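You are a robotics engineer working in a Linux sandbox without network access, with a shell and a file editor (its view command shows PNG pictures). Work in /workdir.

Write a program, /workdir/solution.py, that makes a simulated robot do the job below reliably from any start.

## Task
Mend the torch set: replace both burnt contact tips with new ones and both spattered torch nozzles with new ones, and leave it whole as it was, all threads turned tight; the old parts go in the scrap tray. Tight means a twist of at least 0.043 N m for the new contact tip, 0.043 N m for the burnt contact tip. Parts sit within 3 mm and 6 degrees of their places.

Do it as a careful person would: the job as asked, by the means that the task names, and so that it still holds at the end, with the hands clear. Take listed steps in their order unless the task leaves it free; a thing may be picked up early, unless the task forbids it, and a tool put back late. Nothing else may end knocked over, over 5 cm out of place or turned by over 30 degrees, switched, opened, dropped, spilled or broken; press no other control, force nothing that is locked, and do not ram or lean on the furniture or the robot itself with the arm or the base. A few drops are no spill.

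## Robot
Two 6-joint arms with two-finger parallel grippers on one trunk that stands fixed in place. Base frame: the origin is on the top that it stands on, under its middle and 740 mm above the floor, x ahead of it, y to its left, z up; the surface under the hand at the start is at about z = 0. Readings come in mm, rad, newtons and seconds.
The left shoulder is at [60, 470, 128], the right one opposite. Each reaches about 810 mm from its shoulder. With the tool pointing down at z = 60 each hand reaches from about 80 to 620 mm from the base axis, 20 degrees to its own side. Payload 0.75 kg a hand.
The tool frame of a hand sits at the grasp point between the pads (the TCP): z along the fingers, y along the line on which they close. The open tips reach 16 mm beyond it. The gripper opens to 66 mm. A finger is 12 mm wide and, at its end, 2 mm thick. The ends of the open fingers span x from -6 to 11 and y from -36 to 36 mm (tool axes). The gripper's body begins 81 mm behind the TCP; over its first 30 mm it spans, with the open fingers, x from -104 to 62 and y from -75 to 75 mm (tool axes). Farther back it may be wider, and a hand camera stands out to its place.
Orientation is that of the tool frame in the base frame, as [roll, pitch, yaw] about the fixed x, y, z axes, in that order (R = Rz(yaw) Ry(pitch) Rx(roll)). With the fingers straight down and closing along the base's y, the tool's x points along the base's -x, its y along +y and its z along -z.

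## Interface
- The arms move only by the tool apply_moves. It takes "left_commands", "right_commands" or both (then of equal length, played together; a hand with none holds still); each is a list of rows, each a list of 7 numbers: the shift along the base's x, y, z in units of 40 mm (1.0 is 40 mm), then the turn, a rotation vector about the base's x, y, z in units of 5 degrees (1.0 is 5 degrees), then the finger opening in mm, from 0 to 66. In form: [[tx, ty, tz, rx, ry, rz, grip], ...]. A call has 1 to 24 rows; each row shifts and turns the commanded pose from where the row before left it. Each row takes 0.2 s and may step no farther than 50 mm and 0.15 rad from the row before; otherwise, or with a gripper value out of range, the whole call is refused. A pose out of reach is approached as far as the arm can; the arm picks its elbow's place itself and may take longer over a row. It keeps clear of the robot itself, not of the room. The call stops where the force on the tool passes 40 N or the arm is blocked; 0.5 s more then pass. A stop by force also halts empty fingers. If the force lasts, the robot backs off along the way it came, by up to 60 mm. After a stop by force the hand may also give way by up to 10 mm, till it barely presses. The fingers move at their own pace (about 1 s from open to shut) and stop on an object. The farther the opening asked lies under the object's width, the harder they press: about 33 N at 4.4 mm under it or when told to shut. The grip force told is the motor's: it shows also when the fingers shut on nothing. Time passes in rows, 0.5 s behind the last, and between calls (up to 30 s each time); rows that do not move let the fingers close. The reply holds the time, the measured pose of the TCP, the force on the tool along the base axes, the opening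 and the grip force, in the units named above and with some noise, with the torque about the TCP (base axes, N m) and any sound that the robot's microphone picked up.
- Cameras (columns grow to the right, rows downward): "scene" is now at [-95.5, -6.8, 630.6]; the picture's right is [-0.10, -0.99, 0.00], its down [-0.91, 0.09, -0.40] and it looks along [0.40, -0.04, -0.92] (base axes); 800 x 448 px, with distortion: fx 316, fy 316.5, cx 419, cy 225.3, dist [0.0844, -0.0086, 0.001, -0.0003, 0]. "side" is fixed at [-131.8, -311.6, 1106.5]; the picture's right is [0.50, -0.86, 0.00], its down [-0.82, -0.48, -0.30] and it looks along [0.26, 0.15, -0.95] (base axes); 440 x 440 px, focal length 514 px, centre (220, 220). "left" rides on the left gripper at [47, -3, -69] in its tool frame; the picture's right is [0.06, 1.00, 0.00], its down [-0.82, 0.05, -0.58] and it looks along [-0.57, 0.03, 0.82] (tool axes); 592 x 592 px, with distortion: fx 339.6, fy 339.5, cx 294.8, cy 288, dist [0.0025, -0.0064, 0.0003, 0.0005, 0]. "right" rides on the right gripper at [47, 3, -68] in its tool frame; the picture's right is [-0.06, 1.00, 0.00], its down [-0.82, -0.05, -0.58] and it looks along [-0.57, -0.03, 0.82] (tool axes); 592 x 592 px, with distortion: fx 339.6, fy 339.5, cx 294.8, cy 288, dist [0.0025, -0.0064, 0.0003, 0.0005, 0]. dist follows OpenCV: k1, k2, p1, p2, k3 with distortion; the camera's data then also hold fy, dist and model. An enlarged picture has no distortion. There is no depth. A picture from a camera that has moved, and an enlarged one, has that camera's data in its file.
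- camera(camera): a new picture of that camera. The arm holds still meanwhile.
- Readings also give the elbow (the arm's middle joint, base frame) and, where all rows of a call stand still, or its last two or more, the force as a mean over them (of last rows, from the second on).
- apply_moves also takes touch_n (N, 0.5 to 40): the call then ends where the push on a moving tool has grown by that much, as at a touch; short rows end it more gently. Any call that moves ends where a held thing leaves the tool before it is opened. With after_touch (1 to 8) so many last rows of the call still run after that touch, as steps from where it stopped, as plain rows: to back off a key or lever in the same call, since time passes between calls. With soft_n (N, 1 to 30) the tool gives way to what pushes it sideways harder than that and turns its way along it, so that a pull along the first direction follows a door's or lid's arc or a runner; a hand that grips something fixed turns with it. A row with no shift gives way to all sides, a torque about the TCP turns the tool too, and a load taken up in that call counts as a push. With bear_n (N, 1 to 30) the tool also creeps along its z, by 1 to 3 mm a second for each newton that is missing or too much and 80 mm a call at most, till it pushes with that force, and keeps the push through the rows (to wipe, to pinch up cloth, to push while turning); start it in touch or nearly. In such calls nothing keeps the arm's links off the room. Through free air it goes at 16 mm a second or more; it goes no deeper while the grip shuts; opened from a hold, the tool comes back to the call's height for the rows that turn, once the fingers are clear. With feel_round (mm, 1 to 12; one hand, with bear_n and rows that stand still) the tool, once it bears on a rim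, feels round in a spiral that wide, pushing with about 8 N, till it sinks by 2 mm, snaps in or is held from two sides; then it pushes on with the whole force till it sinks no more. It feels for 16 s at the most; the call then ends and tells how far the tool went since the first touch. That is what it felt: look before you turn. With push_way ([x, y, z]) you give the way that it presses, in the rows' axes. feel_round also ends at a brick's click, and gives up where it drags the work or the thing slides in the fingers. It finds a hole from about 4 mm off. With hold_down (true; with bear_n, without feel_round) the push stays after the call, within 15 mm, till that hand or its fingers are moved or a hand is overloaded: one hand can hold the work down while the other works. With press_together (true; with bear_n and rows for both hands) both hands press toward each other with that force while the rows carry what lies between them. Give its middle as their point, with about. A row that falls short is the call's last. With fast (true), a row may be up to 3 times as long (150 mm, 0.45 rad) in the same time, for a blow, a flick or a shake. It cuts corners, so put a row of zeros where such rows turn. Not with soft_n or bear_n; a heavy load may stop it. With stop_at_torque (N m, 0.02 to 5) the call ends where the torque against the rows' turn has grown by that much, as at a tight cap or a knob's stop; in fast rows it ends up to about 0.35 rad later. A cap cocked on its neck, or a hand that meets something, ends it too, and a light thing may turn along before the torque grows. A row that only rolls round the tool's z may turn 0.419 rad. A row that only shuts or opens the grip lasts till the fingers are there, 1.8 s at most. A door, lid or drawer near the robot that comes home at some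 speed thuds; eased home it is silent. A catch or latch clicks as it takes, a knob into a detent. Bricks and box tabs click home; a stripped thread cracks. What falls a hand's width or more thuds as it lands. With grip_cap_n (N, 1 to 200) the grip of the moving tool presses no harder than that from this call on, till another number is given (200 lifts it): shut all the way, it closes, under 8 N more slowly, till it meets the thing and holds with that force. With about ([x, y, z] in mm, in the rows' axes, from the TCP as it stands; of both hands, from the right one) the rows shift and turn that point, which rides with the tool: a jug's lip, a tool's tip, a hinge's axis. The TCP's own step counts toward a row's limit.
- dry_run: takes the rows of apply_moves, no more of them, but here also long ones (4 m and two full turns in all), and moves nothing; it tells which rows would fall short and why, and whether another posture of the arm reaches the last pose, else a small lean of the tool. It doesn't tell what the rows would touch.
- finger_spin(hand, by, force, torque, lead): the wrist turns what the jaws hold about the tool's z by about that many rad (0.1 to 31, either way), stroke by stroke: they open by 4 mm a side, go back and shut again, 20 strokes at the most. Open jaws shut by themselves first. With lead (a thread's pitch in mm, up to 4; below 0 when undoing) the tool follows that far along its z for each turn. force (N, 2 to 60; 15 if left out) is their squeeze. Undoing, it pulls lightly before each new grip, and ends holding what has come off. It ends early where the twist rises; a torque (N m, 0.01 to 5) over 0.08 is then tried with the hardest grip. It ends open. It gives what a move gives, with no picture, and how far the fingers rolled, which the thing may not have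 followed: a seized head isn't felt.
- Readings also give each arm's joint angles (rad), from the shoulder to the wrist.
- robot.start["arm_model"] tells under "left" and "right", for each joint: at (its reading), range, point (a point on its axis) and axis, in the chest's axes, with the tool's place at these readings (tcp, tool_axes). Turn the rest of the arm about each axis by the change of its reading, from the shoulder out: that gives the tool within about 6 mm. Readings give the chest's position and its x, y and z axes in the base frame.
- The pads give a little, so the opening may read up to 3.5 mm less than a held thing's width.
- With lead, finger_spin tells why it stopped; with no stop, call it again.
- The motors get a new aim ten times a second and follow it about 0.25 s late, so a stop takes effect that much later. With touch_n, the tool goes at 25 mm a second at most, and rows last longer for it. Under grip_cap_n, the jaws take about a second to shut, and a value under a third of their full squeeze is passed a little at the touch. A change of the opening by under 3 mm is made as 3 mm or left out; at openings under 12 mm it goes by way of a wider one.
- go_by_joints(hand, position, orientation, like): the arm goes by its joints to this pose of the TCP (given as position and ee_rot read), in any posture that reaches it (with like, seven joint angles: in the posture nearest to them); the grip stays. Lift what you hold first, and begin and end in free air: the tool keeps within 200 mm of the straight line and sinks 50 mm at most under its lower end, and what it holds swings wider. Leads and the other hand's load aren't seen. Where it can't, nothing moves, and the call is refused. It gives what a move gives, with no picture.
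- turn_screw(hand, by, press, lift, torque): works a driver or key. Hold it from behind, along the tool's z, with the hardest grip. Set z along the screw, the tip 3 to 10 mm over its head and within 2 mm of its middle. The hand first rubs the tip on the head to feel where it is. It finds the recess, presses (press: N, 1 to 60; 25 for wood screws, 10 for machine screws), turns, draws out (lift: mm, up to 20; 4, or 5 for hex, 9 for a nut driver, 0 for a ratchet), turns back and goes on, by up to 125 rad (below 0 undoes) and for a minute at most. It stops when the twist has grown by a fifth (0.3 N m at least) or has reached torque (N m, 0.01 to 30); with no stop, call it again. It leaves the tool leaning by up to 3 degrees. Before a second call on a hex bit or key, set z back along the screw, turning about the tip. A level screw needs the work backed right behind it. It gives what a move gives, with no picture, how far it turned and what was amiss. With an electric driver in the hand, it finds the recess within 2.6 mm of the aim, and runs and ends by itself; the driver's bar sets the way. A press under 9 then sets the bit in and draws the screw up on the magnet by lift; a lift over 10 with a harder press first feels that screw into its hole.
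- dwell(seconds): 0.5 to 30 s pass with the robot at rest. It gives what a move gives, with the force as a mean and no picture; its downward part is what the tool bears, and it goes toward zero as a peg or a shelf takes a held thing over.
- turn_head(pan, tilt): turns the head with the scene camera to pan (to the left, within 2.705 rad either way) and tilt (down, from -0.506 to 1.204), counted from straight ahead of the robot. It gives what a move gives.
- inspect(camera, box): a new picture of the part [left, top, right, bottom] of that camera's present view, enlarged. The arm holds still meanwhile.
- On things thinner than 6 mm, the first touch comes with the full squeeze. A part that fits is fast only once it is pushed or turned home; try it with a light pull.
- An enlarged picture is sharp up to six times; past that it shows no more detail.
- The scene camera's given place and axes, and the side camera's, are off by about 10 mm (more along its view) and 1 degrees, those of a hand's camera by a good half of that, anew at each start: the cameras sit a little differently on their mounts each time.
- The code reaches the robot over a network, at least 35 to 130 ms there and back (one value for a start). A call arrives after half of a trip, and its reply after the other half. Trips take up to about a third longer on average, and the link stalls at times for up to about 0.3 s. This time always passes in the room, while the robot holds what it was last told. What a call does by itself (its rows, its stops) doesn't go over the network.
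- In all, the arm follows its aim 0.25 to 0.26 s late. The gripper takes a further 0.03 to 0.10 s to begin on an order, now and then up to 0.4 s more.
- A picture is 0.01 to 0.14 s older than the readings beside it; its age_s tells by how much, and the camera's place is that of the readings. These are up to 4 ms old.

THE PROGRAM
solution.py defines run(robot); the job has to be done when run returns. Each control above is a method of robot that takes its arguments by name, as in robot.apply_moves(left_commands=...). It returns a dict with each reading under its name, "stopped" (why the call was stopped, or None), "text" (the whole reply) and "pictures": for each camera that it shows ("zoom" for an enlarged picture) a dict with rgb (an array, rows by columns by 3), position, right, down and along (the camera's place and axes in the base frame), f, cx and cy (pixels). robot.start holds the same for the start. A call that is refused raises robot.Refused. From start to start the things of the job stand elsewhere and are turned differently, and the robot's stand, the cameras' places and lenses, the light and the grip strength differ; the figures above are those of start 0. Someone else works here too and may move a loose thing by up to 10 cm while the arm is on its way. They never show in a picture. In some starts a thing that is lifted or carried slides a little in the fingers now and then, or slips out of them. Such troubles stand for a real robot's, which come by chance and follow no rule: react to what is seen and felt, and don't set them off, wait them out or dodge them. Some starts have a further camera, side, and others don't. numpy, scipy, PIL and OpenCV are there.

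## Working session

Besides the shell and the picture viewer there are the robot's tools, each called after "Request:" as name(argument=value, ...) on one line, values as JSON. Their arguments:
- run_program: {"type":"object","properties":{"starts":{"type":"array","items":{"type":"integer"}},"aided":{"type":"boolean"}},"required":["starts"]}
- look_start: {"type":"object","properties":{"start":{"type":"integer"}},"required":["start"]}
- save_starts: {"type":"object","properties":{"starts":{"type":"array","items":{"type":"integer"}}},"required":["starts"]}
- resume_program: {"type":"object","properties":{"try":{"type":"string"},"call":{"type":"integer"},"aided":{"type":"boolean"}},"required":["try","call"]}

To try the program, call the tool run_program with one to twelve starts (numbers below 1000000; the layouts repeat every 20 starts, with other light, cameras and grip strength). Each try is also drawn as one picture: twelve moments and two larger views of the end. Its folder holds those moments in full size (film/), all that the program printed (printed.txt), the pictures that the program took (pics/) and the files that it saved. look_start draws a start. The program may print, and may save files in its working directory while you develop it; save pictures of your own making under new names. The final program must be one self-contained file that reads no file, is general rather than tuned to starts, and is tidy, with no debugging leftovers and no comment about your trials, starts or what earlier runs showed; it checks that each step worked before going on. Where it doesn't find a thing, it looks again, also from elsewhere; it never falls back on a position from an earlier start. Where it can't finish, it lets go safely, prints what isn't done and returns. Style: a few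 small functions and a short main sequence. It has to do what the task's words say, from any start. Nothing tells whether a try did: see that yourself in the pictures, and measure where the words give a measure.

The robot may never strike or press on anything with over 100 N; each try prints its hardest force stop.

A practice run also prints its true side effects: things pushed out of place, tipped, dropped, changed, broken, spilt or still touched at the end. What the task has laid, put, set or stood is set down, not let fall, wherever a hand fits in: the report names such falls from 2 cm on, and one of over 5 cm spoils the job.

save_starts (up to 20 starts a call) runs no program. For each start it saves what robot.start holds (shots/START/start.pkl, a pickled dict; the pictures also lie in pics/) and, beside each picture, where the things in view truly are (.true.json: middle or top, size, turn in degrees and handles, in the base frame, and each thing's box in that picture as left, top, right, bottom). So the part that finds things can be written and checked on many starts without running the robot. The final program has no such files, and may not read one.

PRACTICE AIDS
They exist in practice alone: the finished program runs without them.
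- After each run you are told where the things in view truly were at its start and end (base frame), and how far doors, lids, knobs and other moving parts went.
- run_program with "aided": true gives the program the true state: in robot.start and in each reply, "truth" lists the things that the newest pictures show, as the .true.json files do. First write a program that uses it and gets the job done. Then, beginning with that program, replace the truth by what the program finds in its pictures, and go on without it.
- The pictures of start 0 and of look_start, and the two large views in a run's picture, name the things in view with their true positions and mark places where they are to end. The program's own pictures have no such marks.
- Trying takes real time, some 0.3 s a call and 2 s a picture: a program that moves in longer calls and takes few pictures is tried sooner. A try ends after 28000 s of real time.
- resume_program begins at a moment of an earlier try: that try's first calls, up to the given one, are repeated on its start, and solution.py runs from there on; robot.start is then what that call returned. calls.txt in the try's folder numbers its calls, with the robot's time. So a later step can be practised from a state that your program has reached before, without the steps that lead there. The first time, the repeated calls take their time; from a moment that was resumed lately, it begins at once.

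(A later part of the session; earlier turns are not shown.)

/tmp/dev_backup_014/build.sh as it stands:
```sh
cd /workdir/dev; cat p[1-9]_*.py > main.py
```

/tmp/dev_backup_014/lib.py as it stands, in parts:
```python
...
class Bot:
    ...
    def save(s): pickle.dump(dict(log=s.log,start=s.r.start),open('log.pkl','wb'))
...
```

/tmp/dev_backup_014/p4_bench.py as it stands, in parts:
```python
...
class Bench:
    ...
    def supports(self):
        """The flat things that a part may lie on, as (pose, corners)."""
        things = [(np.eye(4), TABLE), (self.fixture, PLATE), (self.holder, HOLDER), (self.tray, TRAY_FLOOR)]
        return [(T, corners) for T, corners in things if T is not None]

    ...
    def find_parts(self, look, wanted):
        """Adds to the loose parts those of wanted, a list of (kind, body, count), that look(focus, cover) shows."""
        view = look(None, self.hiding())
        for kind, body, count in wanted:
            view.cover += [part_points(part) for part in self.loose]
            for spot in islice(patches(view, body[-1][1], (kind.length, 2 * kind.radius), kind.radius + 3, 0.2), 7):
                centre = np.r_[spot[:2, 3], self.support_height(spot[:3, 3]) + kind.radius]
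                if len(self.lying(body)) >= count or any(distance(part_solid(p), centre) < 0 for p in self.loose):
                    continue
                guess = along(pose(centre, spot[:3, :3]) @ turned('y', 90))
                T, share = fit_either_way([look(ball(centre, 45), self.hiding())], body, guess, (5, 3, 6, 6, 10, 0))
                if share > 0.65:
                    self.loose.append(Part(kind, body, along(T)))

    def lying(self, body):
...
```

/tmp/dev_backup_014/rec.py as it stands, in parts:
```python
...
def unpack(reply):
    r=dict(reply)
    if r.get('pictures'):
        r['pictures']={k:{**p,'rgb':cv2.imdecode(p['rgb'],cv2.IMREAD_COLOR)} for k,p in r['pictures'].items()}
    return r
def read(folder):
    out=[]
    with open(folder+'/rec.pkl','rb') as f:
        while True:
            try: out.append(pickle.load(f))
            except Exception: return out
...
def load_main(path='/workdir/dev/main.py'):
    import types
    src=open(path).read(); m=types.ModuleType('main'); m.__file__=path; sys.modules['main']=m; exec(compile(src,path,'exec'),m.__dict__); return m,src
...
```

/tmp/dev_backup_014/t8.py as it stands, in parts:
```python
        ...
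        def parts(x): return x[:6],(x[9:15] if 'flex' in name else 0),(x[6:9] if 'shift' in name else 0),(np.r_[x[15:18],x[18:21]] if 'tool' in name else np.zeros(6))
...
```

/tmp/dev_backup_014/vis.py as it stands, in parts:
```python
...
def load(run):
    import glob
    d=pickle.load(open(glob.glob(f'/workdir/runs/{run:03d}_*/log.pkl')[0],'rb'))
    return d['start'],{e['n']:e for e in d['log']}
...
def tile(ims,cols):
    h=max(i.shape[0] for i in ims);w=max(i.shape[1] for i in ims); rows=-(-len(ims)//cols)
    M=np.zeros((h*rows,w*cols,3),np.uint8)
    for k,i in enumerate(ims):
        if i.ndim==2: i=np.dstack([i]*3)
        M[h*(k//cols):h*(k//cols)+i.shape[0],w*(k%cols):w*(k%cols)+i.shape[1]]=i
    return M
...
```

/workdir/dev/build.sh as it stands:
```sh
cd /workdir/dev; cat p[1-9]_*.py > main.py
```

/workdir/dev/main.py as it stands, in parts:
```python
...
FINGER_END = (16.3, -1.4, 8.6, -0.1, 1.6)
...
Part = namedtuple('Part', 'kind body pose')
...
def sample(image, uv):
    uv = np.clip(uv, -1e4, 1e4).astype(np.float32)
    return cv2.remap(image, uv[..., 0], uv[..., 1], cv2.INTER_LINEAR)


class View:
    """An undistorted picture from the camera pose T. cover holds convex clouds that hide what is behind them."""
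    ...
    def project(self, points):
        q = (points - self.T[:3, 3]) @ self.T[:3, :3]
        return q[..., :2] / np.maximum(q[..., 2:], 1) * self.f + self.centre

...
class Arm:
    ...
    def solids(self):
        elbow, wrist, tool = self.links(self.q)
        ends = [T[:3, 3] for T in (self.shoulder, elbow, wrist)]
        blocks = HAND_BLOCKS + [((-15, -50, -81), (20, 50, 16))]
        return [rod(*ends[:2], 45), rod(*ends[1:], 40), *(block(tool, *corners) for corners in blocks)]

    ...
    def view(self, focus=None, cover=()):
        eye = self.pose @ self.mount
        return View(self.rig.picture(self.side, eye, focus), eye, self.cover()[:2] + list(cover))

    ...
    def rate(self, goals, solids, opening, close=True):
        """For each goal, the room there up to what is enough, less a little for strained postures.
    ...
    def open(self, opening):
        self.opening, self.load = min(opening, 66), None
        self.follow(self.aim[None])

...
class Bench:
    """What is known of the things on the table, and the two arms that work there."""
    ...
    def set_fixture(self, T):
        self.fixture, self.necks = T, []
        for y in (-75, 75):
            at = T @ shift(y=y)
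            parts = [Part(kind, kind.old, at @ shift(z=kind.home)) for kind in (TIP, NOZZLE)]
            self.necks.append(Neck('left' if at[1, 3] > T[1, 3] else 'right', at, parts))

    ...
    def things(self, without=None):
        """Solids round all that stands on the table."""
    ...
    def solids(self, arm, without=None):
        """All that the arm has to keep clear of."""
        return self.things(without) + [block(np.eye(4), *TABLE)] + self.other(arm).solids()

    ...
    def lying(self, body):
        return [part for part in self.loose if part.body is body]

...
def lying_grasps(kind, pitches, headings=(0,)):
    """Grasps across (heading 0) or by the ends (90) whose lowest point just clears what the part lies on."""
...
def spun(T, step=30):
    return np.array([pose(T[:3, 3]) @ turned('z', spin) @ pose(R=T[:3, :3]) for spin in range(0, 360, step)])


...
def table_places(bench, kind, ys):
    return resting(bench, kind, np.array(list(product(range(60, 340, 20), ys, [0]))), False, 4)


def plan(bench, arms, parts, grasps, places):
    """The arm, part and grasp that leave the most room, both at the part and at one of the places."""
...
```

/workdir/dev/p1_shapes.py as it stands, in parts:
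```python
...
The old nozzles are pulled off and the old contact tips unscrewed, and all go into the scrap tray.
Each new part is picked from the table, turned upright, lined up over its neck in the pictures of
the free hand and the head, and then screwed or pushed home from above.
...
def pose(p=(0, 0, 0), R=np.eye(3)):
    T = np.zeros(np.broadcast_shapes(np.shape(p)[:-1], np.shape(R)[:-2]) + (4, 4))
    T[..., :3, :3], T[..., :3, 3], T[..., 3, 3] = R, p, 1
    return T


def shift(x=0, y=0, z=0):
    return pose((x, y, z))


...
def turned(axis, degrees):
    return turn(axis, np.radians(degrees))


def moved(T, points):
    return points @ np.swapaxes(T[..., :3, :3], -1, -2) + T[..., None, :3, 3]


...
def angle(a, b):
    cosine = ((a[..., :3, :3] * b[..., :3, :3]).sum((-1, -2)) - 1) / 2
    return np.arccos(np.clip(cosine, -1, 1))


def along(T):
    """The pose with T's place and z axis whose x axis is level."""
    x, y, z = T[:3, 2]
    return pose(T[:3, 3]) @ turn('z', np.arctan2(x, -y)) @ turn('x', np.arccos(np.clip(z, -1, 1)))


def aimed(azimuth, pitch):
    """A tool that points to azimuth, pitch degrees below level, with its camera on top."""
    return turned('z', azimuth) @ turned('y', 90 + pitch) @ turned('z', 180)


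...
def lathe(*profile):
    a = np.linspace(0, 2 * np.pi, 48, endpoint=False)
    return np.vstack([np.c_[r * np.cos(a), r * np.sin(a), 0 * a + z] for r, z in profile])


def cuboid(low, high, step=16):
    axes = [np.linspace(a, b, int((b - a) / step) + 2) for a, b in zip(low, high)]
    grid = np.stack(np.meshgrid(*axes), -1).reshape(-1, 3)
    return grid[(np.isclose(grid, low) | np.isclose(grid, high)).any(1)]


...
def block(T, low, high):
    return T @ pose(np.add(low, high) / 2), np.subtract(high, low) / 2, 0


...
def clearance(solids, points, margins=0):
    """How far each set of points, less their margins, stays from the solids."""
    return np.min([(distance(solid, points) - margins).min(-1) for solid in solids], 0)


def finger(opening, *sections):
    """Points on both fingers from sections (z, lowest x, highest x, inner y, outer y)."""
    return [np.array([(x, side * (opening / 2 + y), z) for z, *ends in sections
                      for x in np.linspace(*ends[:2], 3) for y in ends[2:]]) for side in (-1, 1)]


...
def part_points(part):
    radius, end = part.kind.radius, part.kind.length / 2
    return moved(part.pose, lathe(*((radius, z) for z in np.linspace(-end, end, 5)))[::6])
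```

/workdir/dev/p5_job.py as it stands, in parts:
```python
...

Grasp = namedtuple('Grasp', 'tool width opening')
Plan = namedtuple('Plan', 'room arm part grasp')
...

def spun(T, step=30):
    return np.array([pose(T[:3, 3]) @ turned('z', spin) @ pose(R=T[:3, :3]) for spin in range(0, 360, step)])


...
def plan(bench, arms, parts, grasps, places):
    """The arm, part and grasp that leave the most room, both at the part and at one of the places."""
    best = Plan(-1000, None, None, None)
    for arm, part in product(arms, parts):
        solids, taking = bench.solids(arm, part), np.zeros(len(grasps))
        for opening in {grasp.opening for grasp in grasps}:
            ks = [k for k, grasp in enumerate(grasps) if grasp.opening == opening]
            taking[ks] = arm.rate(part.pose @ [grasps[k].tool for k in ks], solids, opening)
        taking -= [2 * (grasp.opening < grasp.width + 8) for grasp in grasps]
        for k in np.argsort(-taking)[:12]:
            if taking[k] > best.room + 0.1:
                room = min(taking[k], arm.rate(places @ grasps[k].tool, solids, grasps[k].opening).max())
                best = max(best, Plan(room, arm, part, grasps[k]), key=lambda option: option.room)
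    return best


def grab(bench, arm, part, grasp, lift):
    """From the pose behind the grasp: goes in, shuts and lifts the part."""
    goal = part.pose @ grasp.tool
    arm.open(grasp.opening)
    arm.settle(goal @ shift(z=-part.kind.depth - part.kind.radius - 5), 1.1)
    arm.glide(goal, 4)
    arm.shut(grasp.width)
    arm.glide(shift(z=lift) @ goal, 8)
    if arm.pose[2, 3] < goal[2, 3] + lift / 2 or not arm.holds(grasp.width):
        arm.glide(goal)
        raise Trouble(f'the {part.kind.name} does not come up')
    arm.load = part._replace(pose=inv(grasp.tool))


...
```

```bash
cd /workdir/dev; cat > t18.py <<'E'
import sys,pickle,numpy as np,glob,types,time
import rec
m,_=rec.load_main()
np.set_printoptions(precision=1,suppress=True,linewidth=200)
def bench(n):
    f=sorted(glob.glob(f'/workdir/runs/*_start{n}/state.pkl'))[-1]; st=pickle.load(open(f,'rb'))
    b=m.Bench(types.SimpleNamespace(start=st['readings'])); b.set_fixture(st['fixture'])
    b.tray,b.holder,b.leaflet,b.eye=st['tray'],st['holder'],st['leaflet'],st['eye']
    K={k.name:k for k in(m.TIP,m.NOZZLE)}
    b.loose=[m.Part(K[k],K[k].new,T) for k,T in st['loose']]
    for s,a in b.arms.items(): a.error,a.mount=st['arms'][s]
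    return b
def desc(p):
    if p.arm is None: return 'none'
    return f'{p.room:.1f}{p.arm.side[0]} z{(p.part.pose@p.grasp.tool)[:3,2]} w{p.grasp.width:.0f}+{p.grasp.opening-p.grasp.width:.0f}'
if __name__=='__main__':
  for n in map(int,sys.argv[1:]):
    b=bench(n); print('layout',n)
    for neck in b.necks: neck.parts.clear()
    for kind in(m.TIP,m.NOZZLE):
        for part in b.lying(kind.new):
            d=[m.plan(b,b.arms.values(),[part],m.lying_grasps(kind,(0,12,25)),m.spun(neck.pose@m.shift(z=kind.loose),15)) for neck in b.necks]
            if min(x.room for x in d)<2.5:
                r=m.plan(b,b.arms.values(),[part],m.lying_grasps(kind,range(-45,46,15),(0,90)),m.table_places(b,kind,range(-340,-100,20)))
                print('  ',kind.name[0],part.pose[:3,3].round(),part.pose[:3,2],'|',desc(d[0]),'|',f'{d[1].room:.1f}','| relay',desc(r))
        b.loose=[p for p in b.loose if p.kind is not kind]
E
(OMP_NUM_THREADS=1 python t18.py 3 4 8 9 10 14 > o1.txt &  OMP_NUM_THREADS=1 python t18.py 15 16 17 18 19 5 > o2.txt; wait); cat o1.txt o2.txt; cat t13.py | head -30
```

```text
layout 3
   c [ 289. -137.    4.] [-1.   0.2  0. ] | -4.6r z[ 0.2 -0.  -1. ] w10+10 | -4.6 | relay 2.6r z[ 0.1  0.7 -0.7] w32+10
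   n [79.  1. 12.] [-0.1 -1.  -0. ] | -10.5l z[ 0.   0.4 -0.9] w25+10 | -10.5 | relay 2.5l z[-0.3  0.  -1. ] w60+5
layout 4
   n [ 119. -222.   14.] [ 0.8  0.5 -0. ] | -2.6r z[-0. -0. -1.] w25+10 | -3.7 | relay 2.4r z[-0.1  0.2 -1. ] w60+5
   n [ 144. -250.   10.] [-1.  -0.1 -0. ] | -4.4r z[ 0.4  0.  -0.9] w25+10 | -4.4 | relay -1.2r z[-0.   0.3 -1. ] w60+5
layout 8
   c [ 264. -347.    4.] [ 1.   0.3 -0.1] | -7.5r z[-0.3 -0.1 -0.9] w10+5 | -7.5 | relay 1.6r z[ 0.  -0.5 -0.9] w32+10
layout 9
   c [130. -86.   5.] [ 1.  0. -0.] | -5.0r z[-0. -0. -1.] w10+10 | -5.0 | relay 4.2r z[ 0.2  0.  -1. ] w10+10
layout 10
   c [313. -66.   6.] [-0.5  0.8 -0. ] | -3.4r z[ 0.1 -0.2 -1. ] w10+10 | -3.4 | relay 3.9r z[ 0.2  0.1 -1. ] w32+10
   n [213.  34.  16.] [-1.  0. -0.] | -10.6l z[ 0.2 -0.  -1. ] w25+10 | -10.6 | relay -0.8r z[ 0.7 -0.  -0.7] w25+10
layout 14
   c [75. 23.  5.] [ 0.9 -0.5 -0. ] | -4.0r z[-0.  0. -1.] w10+10 | -4.0 | relay -4.0r z[-0.  0. -1.] w10+10
   n [178. -81.  19.] [0.5 0.9 0. ] | -2.7l z[-0.1 -0.2 -1. ] w25+10 | -2.7 | relay -8.5r z[-0.1 -0.2 -1. ] w25+10
layout 15
   c [151.  46.   4.] [ 0.8  0.6 -0. ] | -10.3l z[-0. -0. -1.] w10+10 | -10.3 | relay 1.5r z[ 0.4  0.3 -0.9] w10+10
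   n [ 234. -195.    7.] [-0.9  0.5 -0. ] | 1.6r z[ 0.2 -0.1 -1. ] w25+10 | 1.6 | relay 1.7r z[-0.2  0.1 -1. ] w25+10
layout 16
   c [ 58. -74.   4.] [ 0.7 -0.7 -0. ] | -6.9r z[-0.3  0.3 -0.9] w10+10 | -6.9 | relay 3.5r z[ 0.3  0.4 -0.9] w32+10
   n [ 19. -88.   9.] [-1.  -0.2 -0. ] | -8.7r z[ 0.4  0.1 -0.9] w25+10 | -8.7 | relay 0.2r z[ 0.7  0.1 -0.7] w25+10
layout 17
   n [155. -84.  19.] [1.  0.3 0. ] | 1.7r z[-0.4 -0.1 -0.9] w25+10 | 1.7 | relay 1.7r z[-0.5 -0.1 -0.9] w25+10
   n [ 80. -68.  16.] [0.9 0.5 0.1] | -4.6l z[-0.1 -0.  -1. ] w25+10 | -4.6 | relay 2.1r z[ 0.3  0.2 -0.9] w25+10
layout 18
   n [180.  -5.  22.] [-0. -1.  0.] | -5.9r z[-0. -0. -1.] w25+10 | -5.9 | relay 2.4l z[ 0.5 -0.  -0.9] w60+5
layout 19
   c [ 153. -189.    6.] [ 1. -0. -0.] | -3.9r z[-0.2  0.  -1. ] w10+10 | -3.9 | relay 1.2r z[-0.   0.7 -0.7] w32+10
   n [ 111. -164.   22.] [-0. -1.  0.] | -5.1r z[ 0.   0.2 -1. ] w25+10 | -5.1 | relay -0.3r z[ 0.   0.3 -1. ] w25+10
   n [131. -51.  20.] [-0.7 -0.7 -0. ] | 1.5r z[ 0.  0. -1.] w25+10 | 1.4 | relay 1.5r z[ 0.  0. -1.] w25+10
layout 5
   n [202. -91.  15.] [-1.  -0.2 -0. ] | -2.6r z[ 0.  0. -1.] w25+10 | -2.6 | relay -1.3r z[-0.5 -0.1 -0.9] w25+10
from t12 import *
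def planview(b,v,sc=0.9):
    X,Y=np.meshgrid(np.arange(380,-40,-1/sc),np.arange(130,-430,-1/sc),indexing='ij')
    im=sample(v.rgb,v.project(np.stack([X,Y,0*X+5],-1))).astype(np.uint8).copy()
    px=lambda P:np.int32(np.c_[(130-P[:,1])*sc,(380-P[:,0])*sc])
    for T,half,r in b.things():
        c=moved(T,cuboid(-half-.01,half+.01,1000)); c=c[c[:,2]<200] if len(c[c[:,2]<200]) else c
        if r: c=(c[:,None]+lathe((r,0))[None,::3]).reshape(-1,3)
        cv2.polylines(im,[cv2.convexHull(px(c))],True,(255,255,0) if r not in(5,12.5) else (255,0,255),1)
    return im
if __name__=='__main__':
    ims=[]
    for s in map(int,sys.argv[1:]):
        b,v=offline(s); im=planview(b,v); cv2.putText(im,str(s),(5,20),0,.7,(255,255,255),2); ims.append(im)
    save(tile(ims,3))
```

```bash
cd /workdir/dev; cat > t19.py <<'E'
from t18 import *
import cv2, vis
def scene(n):
    f=sorted(glob.glob(f'/workdir/runs/*_start{n}/state.pkl'))[-1][:-10]
    return [rec.unpack(c[2])['pictures']['scene'] for c in rec.read(f) if c[0]=='camera' and c[1]['camera']=='scene'][-1]
def planview(b,v,sc=0.85):
    X,Y=np.meshgrid(np.arange(370,-30,-1/sc),np.arange(110,-420,-1/sc),indexing='ij')
    im=m.sample(v.rgb,v.project(np.stack([X,Y,0*X+8],-1))).astype(np.uint8).copy()
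    px=lambda P:np.int32(np.c_[(110-P[:,1])*sc,(370-P[:,0])*sc])
    for T,half,r in b.things():
        c=m.moved(T,m.cuboid(-half-.01,half+.01,1000)); c=c[c[:,2]<200] if len(c[c[:,2]<200]) else c
        if r: c=(c[:,None]+m.lathe((r,0))[None,::3]).reshape(-1,3)
        cv2.polylines(im,[cv2.convexHull(px(c))],True,(255,255,0) if r not in(5,12.5) else (255,0,255),1)
    return im
if __name__=='__main__':
    ims=[]
    for s in map(int,sys.argv[1:]):
        b=bench(s)
        for neck in b.necks: neck.parts.clear()
        im=planview(b,m.View(scene(s),b.eye)); cv2.putText(im,str(s),(5,20),0,.7,(255,255,255),2); ims.append(im)
    vis.save(vis.tile(ims,3))
E
OMP_NUM_THREADS=1 python t19.py 3 4 10 14 16 19 5 15 8
```

```text
(no output)
```

View /workdir/dev/m.png

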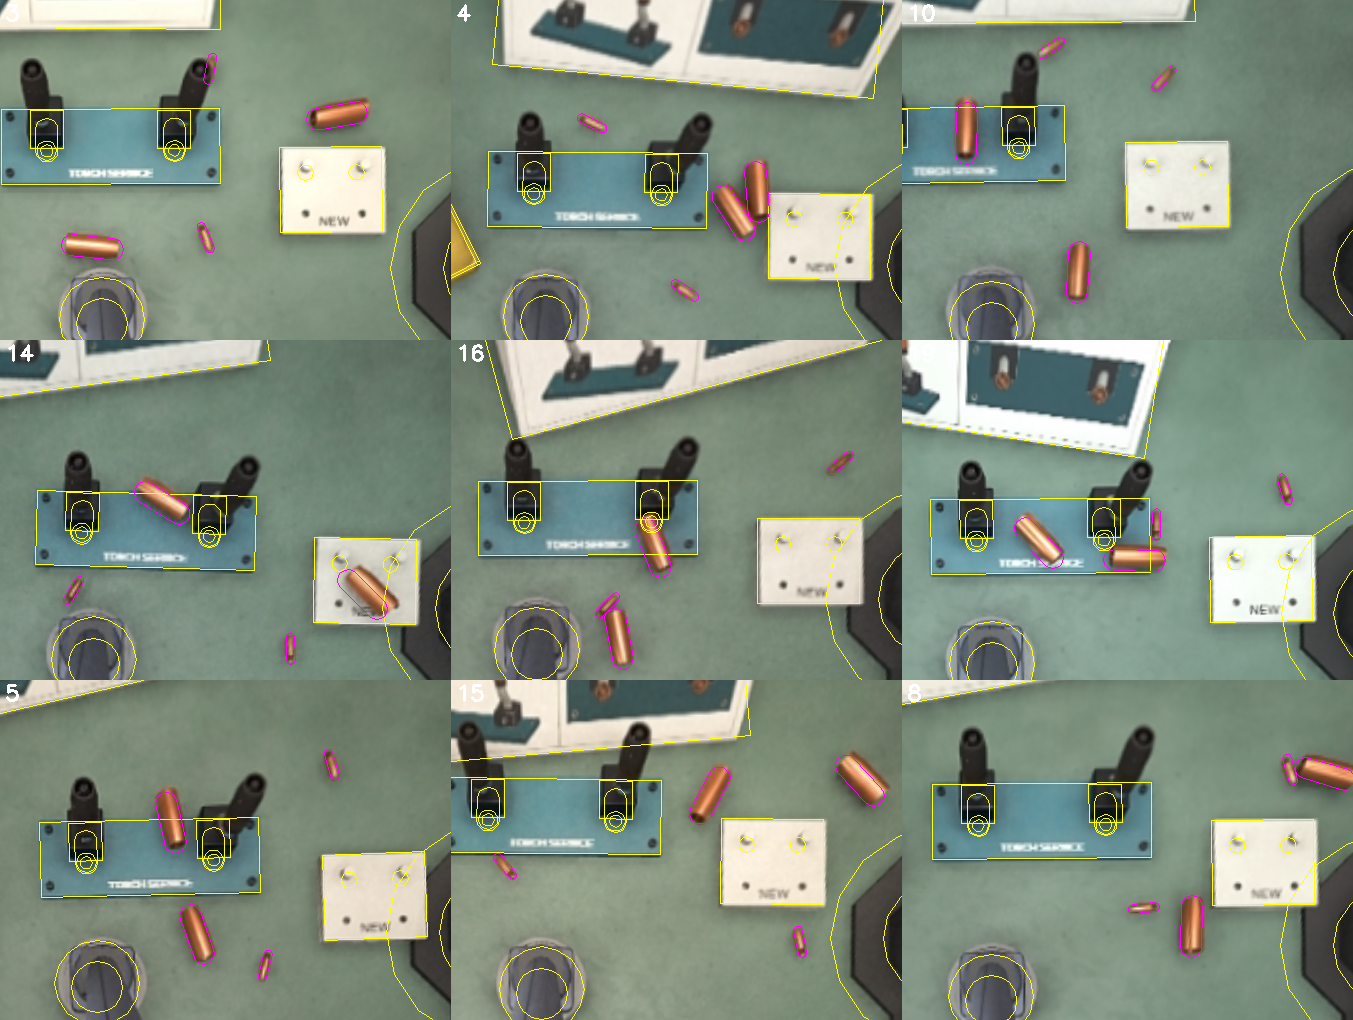

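```bash
cd /workdir/dev; python - <<'E'
def sub(f,a,b):
    s=open(f).read(); assert s.count(a)==1,(f,a,s.count(a)); open(f,'w').write(s.replace(a,b))
f='p4_bench.py'
sub(f,"""                    self.loose.append(Part(kind, body, along(T)))
""","""                    self.loose.append(self.rested(Part(kind, body, along(T)), view.T))

    def rested(self, part, eye):
        \"\"\"The part, moved along the line of sight until it lies on what is under it.\"\"\"
        ray = part.pose[:3, 3] - eye[:3, 3]
        slides = pose(np.outer(np.linspace(-20, 20, 81), ray / norm(ray)))
        gaps = clearance([block(T, *corners) for T, corners in self.supports()], moved(slides, part_points(part)))
        return part._replace(pose=slides[np.argmax(gaps < -0.5)] @ part.pose)
""")
E
sh build.sh; cat > t20.py <<'E'
from t18 import *
import re
for n in map(int,sys.argv[1:]):
    b=bench(n); f=sorted(glob.glob(f'/workdir/runs/*_start{n}/state.pkl'))[-1][:-10]
    tr=rec.read(f)[0][2]['truth']
    if n==3: print(tr[0])
    necks=np.array([t['middle'] for t in tr if 'spattered' in t['name']]).mean(0); fx=b.fixture
    out=[]
    for p in b.loose:
        r=b.rested(p,b.eye); P=[np.array(t['middle']) for t in tr if t['name'].startswith('new')]
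        loc=lambda T:(m.inv(fx)@T)[:3,3]+necks*(1,1,0)
        t=min(P,key=lambda t:np.linalg.norm(t-loc(r.pose)))
        out.append(f'{p.kind.name[0]}{loc(p.pose)-t}->{loc(r.pose)-t} {np.degrees(p.pose[2,2]):.0f}')
    print(n,' '.join(out))
E
OMP_NUM_THREADS=1 python t20.py 3 4 8 9 10 14 15 16 17 18 19 5
```

```text
{'name': 'new contact tip', 'centre': [293.0, -127.0, 5.0], 'size': [10.0, 10.0, 32.0], 'yaw': 169.0, 'tilt': 90, 'foot_top_z': [0.0, 10.0]}Traceback (most recent call last):
  File "/workdir/dev/t20.py", line 7, in <module>
    necks=np.array([t['middle'] for t in tr if 'spattered' in t['name']]).mean(0); fx=b.fixture
                    ~^^^^^^^^^^
KeyError: 'middle'
```

```bash
cd /workdir/dev; sed -i "s/'middle'/'centre'/g; /n==3/d" t20.py; OMP_NUM_THREADS=1 python t20.py 3 4 8 9 10 14 15 16 17 18 19 5
```

```text
3 n[ 0.3 -0.3 -0.8]->[ 0.5 -0.3 -1.3] -0 n[ 0.2  0.4 -1.2]->[-0.1  0.6 -0.8] -0 c[0.4 0.3 1.1]->[ 0.8 -0.  -0.3] -1 c[-0.  -0.6 -0.8]->[-0.3 -0.5 -0.4] 2
4 n[-0.2 -0.1  1.9]->[ 0.5 -0.7  0.1] -0 n[ 1.2 -1.5 -1.6]->[ 0.7 -1.  -0.3] -0 c[-0.2 -0.6 -0.3]->[-0.3 -0.5  0.2] 2 c[-0.5  0.2  1.1]->[ 0.2  0.  -0.2] -2
8 n[ 1.2 -0.8 -2.3]->[ 0.8 -0.3 -1. ] 1 n[ 1.4 -1.4 -2.2]->[ 0.3 -0.2 -0.3] -1 c[0.3 0.3 1.1]->[ 0.9 -0.2 -0.7] 1 c[ 0.5  0.4 -0.5]->[-0.4  1.3  1. ] -6
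9 n[ 1.7 -1.9 -4.7]->[ 0.6 -0.  -0.2] 2 n[ 0.8 -0.1 -1.6]->[ 0.4  0.2 -0.2] -2 c[ 0.7 -0.2 -0.4]->[ 0.7 -0.2 -0.4] -2 c[-0.8  0.2  1. ]->[-0.1 -0.2 -0.3] -2
10 n[ 3.9  0.3 -7.1]->[ 0.  -0.   0.5] -2 n[ 1.1 -0.6 -2.6]->[ 0.7 -0.3 -0.7] -1 c[-0.9  1.1  1.1]->[-0.1  0.7 -0.1] -1 c[-1.2  0.3  1.4]->[-0.1  0.1 -0.3] -2
14 n[ 1.5 -0.6 -3.6]->[-0.3 -0.1  0.5] 2 n[ 0.4 -0.1 -1.2]->[ 0.4 -0.1 -1.2] -0 c[ 0.2 -0.3 -0.4]->[ 0.1 -0.4  0.1] -3 c[-0.3  0.7  0.9]->[-0.   0.2 -0.5] -1
15 n[ 3.4 -1.6 -5.7]->[ 0.4  0.1 -0.2] -2 n[-0.1  0.1 -0.5]->[-0.1  0.1 -0.5] -1 c[0.5 1.2 1. ]->[ 0.9  0.6 -0.3] -2 c[ 0.8  0.3 -0.8]->[0.4 0.2 0.1] -2
16 n[ 1.3 -0.5 -1.3]->[0.5 0.  1. ] -3 n[ 0.8 -0.  -3.5]->[ 0.2  0.5 -0.1] -2 c[-0.2 -0.1 -0.2]->[-0.2 -0.1 -0.2] 2 c[ 0.9 -0.6 -0.6]->[ 0.9 -0.6 -0.6] -1
17 n[ 2.1 -0.4 -3.8]->[0.4 0.2 0.3] 1 n[ 0.6 -0.1 -1.4]->[-0.2  0.2  1.5] 8 c[-0.5  0.6  2.1]->[ 0.1 -0.3 -0.7] -0 c[ 0.6 -0.9 -0.6]->[ 0.6 -0.9 -0.6] 1
18 n[ 0.1  0.1 -0.7]->[-0.1  0.1 -0.2] 0 n[ 0.6 -0.8 -1.3]->[-0.3 -0.3  0.4] 1 c[-0.2 -0.2 -0.9]->[-0.9  0.3  0.3] 4 c[0.2 0.8 1.7]->[ 0.7  0.3 -0.2] -2
19 n[ 0.6 -0.8 -1.5]->[ 0.2 -0.5 -0.1] 0 n[ 1.6 -0.5 -3.3]->[ 0.4 -0.2  0. ] -0 c[-0.4  0.3  0.8]->[-0.   0.1 -0.1] -1 c[-1.1  1.7  1.9]->[ 0.1  0.3 -0.5] -1
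5 n[ 0.8 -0.4 -2.5]->[ 0.4 -0.1 -1. ] 1 n[ 3.6 -1.7 -6.7]->[-0.3 -0.4  1.3] -1 c[-0.1  0.2  0.5]->[ 0.2 -0.2 -0.8] -0 c[-0.8  0.5  1. ]->[ 0.2 -0.3 -0.6] 1
```

```bash
cd /workdir/dev; python - <<'E'
s=open('p5_job.py').read()
a=s.index("Grasp = namedtuple"); b=s.index("def spun(")
s=s[:a]+'''# A grasp is the tool's pose in the part's frame as the fingers shut (tool) and once the part has
# swung into line with the pads (held). Its cost counts against the room that it leaves.
Grasp = namedtuple('Grasp', 'tool held width opening cost')
Plan = namedtuple('Plan', 'room arm part grasp')


def pinch(pitch, flip, depth):
    """The tool, in a part's frame, coming from +y with its pads on the part and its tips depth past the axis."""
    return shift(z=3) @ aimed(-90, pitch) @ turned('z', flip) @ shift(x=-3.3, z=depth - FINGER_END[0])


def standing_grasps(kind):
    tools = [turned('z', spin) @ pinch(pitch, flip, kind.depth + 3)
             for spin, pitch, flip in product(range(0, 360, 20), (89, 70, 55, 40), (0, 180))]
    return [Grasp(tool, tool, 2 * kind.radius, 2 * kind.radius + 16, 0) for tool in tools]


def lying_grasps(kind, pitches, headings=(0,), rolls=(0,), offsets=(0,)):
    """Grasps across a lying part, askew to it by a heading, or by its ends (heading 90).
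    Their lowest point just clears what the part lies on."""
    grasps = []
    for pitch, flip, heading, roll, offset, spare in product(pitches, (0, 180), headings, rolls, offsets, (10, 5)):
        skew, width = (0, kind.length) if heading == 90 else (np.radians(abs(heading)), 2 * kind.radius)
        opening = min(width / np.cos(skew) + 14 * np.tan(skew) + spare, 66)
        tool = turned('z', roll) @ pinch(pitch, flip, 0)
        lowest = moved(tool, np.vstack(finger(opening, FINGER_END)))[:, 1].min()
        depth = (lowest + kind.depth) / -tool[1, 2]
        if depth > 2 and not (heading == 90 and (roll or offset)):
            straight = shift(z=offset) @ tool @ shift(z=depth)
            tool = shift(z=offset) @ turned('y', heading) @ shift(z=-offset) @ straight
            if heading == 90:
                tool = straight = tool @ shift(*inv(tool)[1, 3] * np.eye(3)[1])
            cost = 1.5 * (spare < 8) + 2 * skew + abs(roll) / 25 + abs(offset) / 30 + abs(pitch) / 90
            grasps.append(Grasp(tool, straight, width, opening, cost))
    return grasps


'''+s[b:]
s=s.replace("""        solids, taking = bench.solids(arm, part), np.zeros(len(grasps))
        for opening in {grasp.opening for grasp in grasps}:
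            ks = [k for k, grasp in enumerate(grasps) if grasp.opening == opening]
            taking[ks] = arm.rate(part.pose @ [grasps[k].tool for k in ks], solids, opening)
        taking -= [2 * (grasp.opening < grasp.width + 8) for grasp in grasps]
""","""        solids, taking = bench.solids(arm, part), -np.array([grasp.cost for grasp in grasps], float)
        for opening in {grasp.opening for grasp in grasps}:
            ks = [k for k, grasp in enumerate(grasps) if grasp.opening == opening]
            taking[ks] += arm.rate(part.pose @ [grasps[k].tool for k in ks], solids, opening)
""").replace("arm.rate(places @ grasps[k].tool,","arm.rate(places @ grasps[k].held,").replace("part._replace(pose=inv(grasp.tool))","part._replace(pose=inv(grasp.held))")
open('p5_job.py','w').write(s)
E
sh build.sh; sed -i 's/b.loose=\[m.Part(K\[k\],K\[k\].new,T) for k,T in st\[.loose.\]\]/b.loose=[b.rested(m.Part(K[k],K[k].new,T),b.eye) for k,T in st["loose"]]/' t18.py; cat > t21.py <<'E'
from t18 import *
def d2(p):
    if p.arm is None: return 'none'
    g=p.grasp; T=p.part.pose@g.tool
    return f'{p.room:.1f}({p.room+g.cost:.1f}){p.arm.side[0]} pit{-np.degrees(np.arcsin(g.held[2,2])):.0f} rol{np.degrees(np.arcsin(g.held[1,1])):.0f} sk{np.degrees(m.angle(g.tool,g.held)):.0f} of{g.held[2,3]:.0f} w{g.width:.0f}/{g.opening:.0f}'
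for n in map(int,sys.argv[1:]):
    b=bench(n); print('layout',n)
    for neck in b.necks: neck.parts.clear()
    for kind in(m.TIP,m.NOZZLE):
        rolls,offs=((0,-10,10),(0,)) if kind is m.TIP else ((0,-20,20),(0,-15,15))
        for part in b.lying(kind.new):
            pl=m.spun(b.necks[0].pose@m.shift(z=kind.loose),15); A=b.arms.values()
            d=m.plan(b,A,[part],m.lying_grasps(kind,(0,12,25)),pl)
            if d.room<2:
                t0=time.time()
                e=m.plan(b,A,[part],m.lying_grasps(kind,(0,15,30,45),(0,-15,15,-30,30,-45,45),rolls,offs),pl); t1=time.time()
                r=m.plan(b,A,[part],m.lying_grasps(kind,range(-45,46,15),(0,90,-20,20,-40,40),rolls,offs),m.table_places(b,kind,range(-340,-100,20)))
                print('  ',kind.name[0],part.pose[:3,3].round(),f'{d.room:.1f} | ext',d2(e),'| relay',d2(r),f'{t1-t0:.0f}s')
        b.loose=[p for p in b.loose if p.kind is not kind]
E
(OMP_NUM_THREADS=1 python t21.py 3 4 8 9 10 14 > o1.txt &  OMP_NUM_THREADS=1 python t21.py 15 16 17 18 19 5 > o2.txt; wait); cat o1.txt o2.txt
```

```text
layout 3
   c [ 289. -137.    5.] -4.3 | ext 3.6(4.3)r pit15 rol-0 sk15 of3 w10/24 | relay 3.6(4.0)r pit-0 rol-10 sk0 of6 w10/20 1s
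   n [79.  1. 12.] -10.6 | ext 3.7(4.5)l pit-0 rol-20 sk0 of6 w25/35 | relay 4.2(4.4)l pit0 rol0 sk0 of0 w60/66 4s
layout 4
   n [ 120. -223.   12.] -4.9 | ext 0.4(3.0)r pit-0 rol0 sk15 of21 w25/35 | relay 4.3(4.3)r pit0 rol0 sk0 of0 w60/66 3s
   n [ 144. -250.   12.] -4.1 | ext 3.8(4.3)r pit-0 rol-0 sk0 of-15 w25/35 | relay 3.8(4.3)r pit-0 rol-0 sk0 of-15 w25/35 3s
layout 8
   c [ 264. -346.    6.] -7.5 | ext 0.9(2.6)r pit15 rol0 sk45 of10 w10/38 | relay 3.1(3.1)r pit0 rol0 sk0 of0 w32/42 1s
layout 9
   c [130. -86.   5.] -5.0 | ext 3.1(4.0)l pit-0 rol-10 sk15 of6 w10/24 | relay 4.1(4.2)r pit-15 rol-0 sk0 of-4 w10/20 1s
layout 10
   c [315. -66.   5.] -5.1 | ext 3.2(3.9)r pit15 rol0 sk15 of10 w10/24 | relay 2.8(3.0)r pit0 rol0 sk0 of0 w32/42 1s
   n [209.  34.  23.] -7.6 | ext 3.6(4.5)l pit30 rol-0 sk0 of19 w25/35 | relay 3.9(4.2)r pit-30 rol0 sk0 of2 w25/35 5s
layout 14
   c [75. 23.  5.] -3.9 | ext 3.8(4.2)r pit-0 rol10 sk0 of6 w10/20 | relay 3.8(4.2)r pit-0 rol10 sk0 of6 w10/20 1s
   n [176. -80.  24.] -0.2 | ext 3.7(4.4)l pit15 rol-0 sk15 of2 w25/40 | relay 3.6(4.5)r pit15 rol0 sk20 of8 w25/42 4s
layout 15
   c [151.  46.   5.] -9.4 | ext 0.9(1.3)r pit-0 rol10 sk0 of-0 w10/20 | relay 2.4(4.1)l pit-30 rol0 sk40 of-1 w10/35 2s
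layout 16
   c [ 58. -74.   4.] -6.9 | ext 2.1(3.7)r pit-0 rol0 sk45 of6 w10/38 | relay 3.2(3.5)r pit0 rol0 sk0 of0 w32/42 1s
   n [ 18. -87.  13.] -9.5 | ext 3.5(4.4)r pit30 rol0 sk15 of10 w25/40 | relay 3.7(4.5)r pit-30 rol-0 sk0 of-19 w25/35 5s
layout 17
   n [ 79. -68.  18.] -4.0 | ext 3.9(4.4)r pit-0 rol-0 sk15 of-0 w25/40 | relay 3.8(4.5)r pit-0 rol0 sk20 of6 w25/42 5s
layout 18
   n [180.  -5.  23.] -6.1 | ext 3.7(4.5)l pit-0 rol20 sk0 of6 w25/35 | relay 4.1(4.4)l pit0 rol0 sk0 of0 w60/66 3s
layout 19
   c [ 153. -190.    5.] -3.9 | ext -3.8(-2.9)r pit-0 rol10 sk15 of6 w10/24 | relay -2.1(-1.9)r pit0 rol-0 sk0 of0 w32/42 1s
   n [130. -51.  23.] 1.0 | ext 3.0(3.6)r pit-0 rol0 sk15 of6 w25/40 | relay 4.5(4.5)r pit0 rol-0 sk0 of0 w60/66 4s
layout 5
   n [198. -90.  23.] 0.8 | ext 3.4(3.9)r pit-0 rol-0 sk0 of-15 w25/35 | relay 3.8(4.5)r pit-15 rol-0 sk0 of-17 w25/35 4s
```

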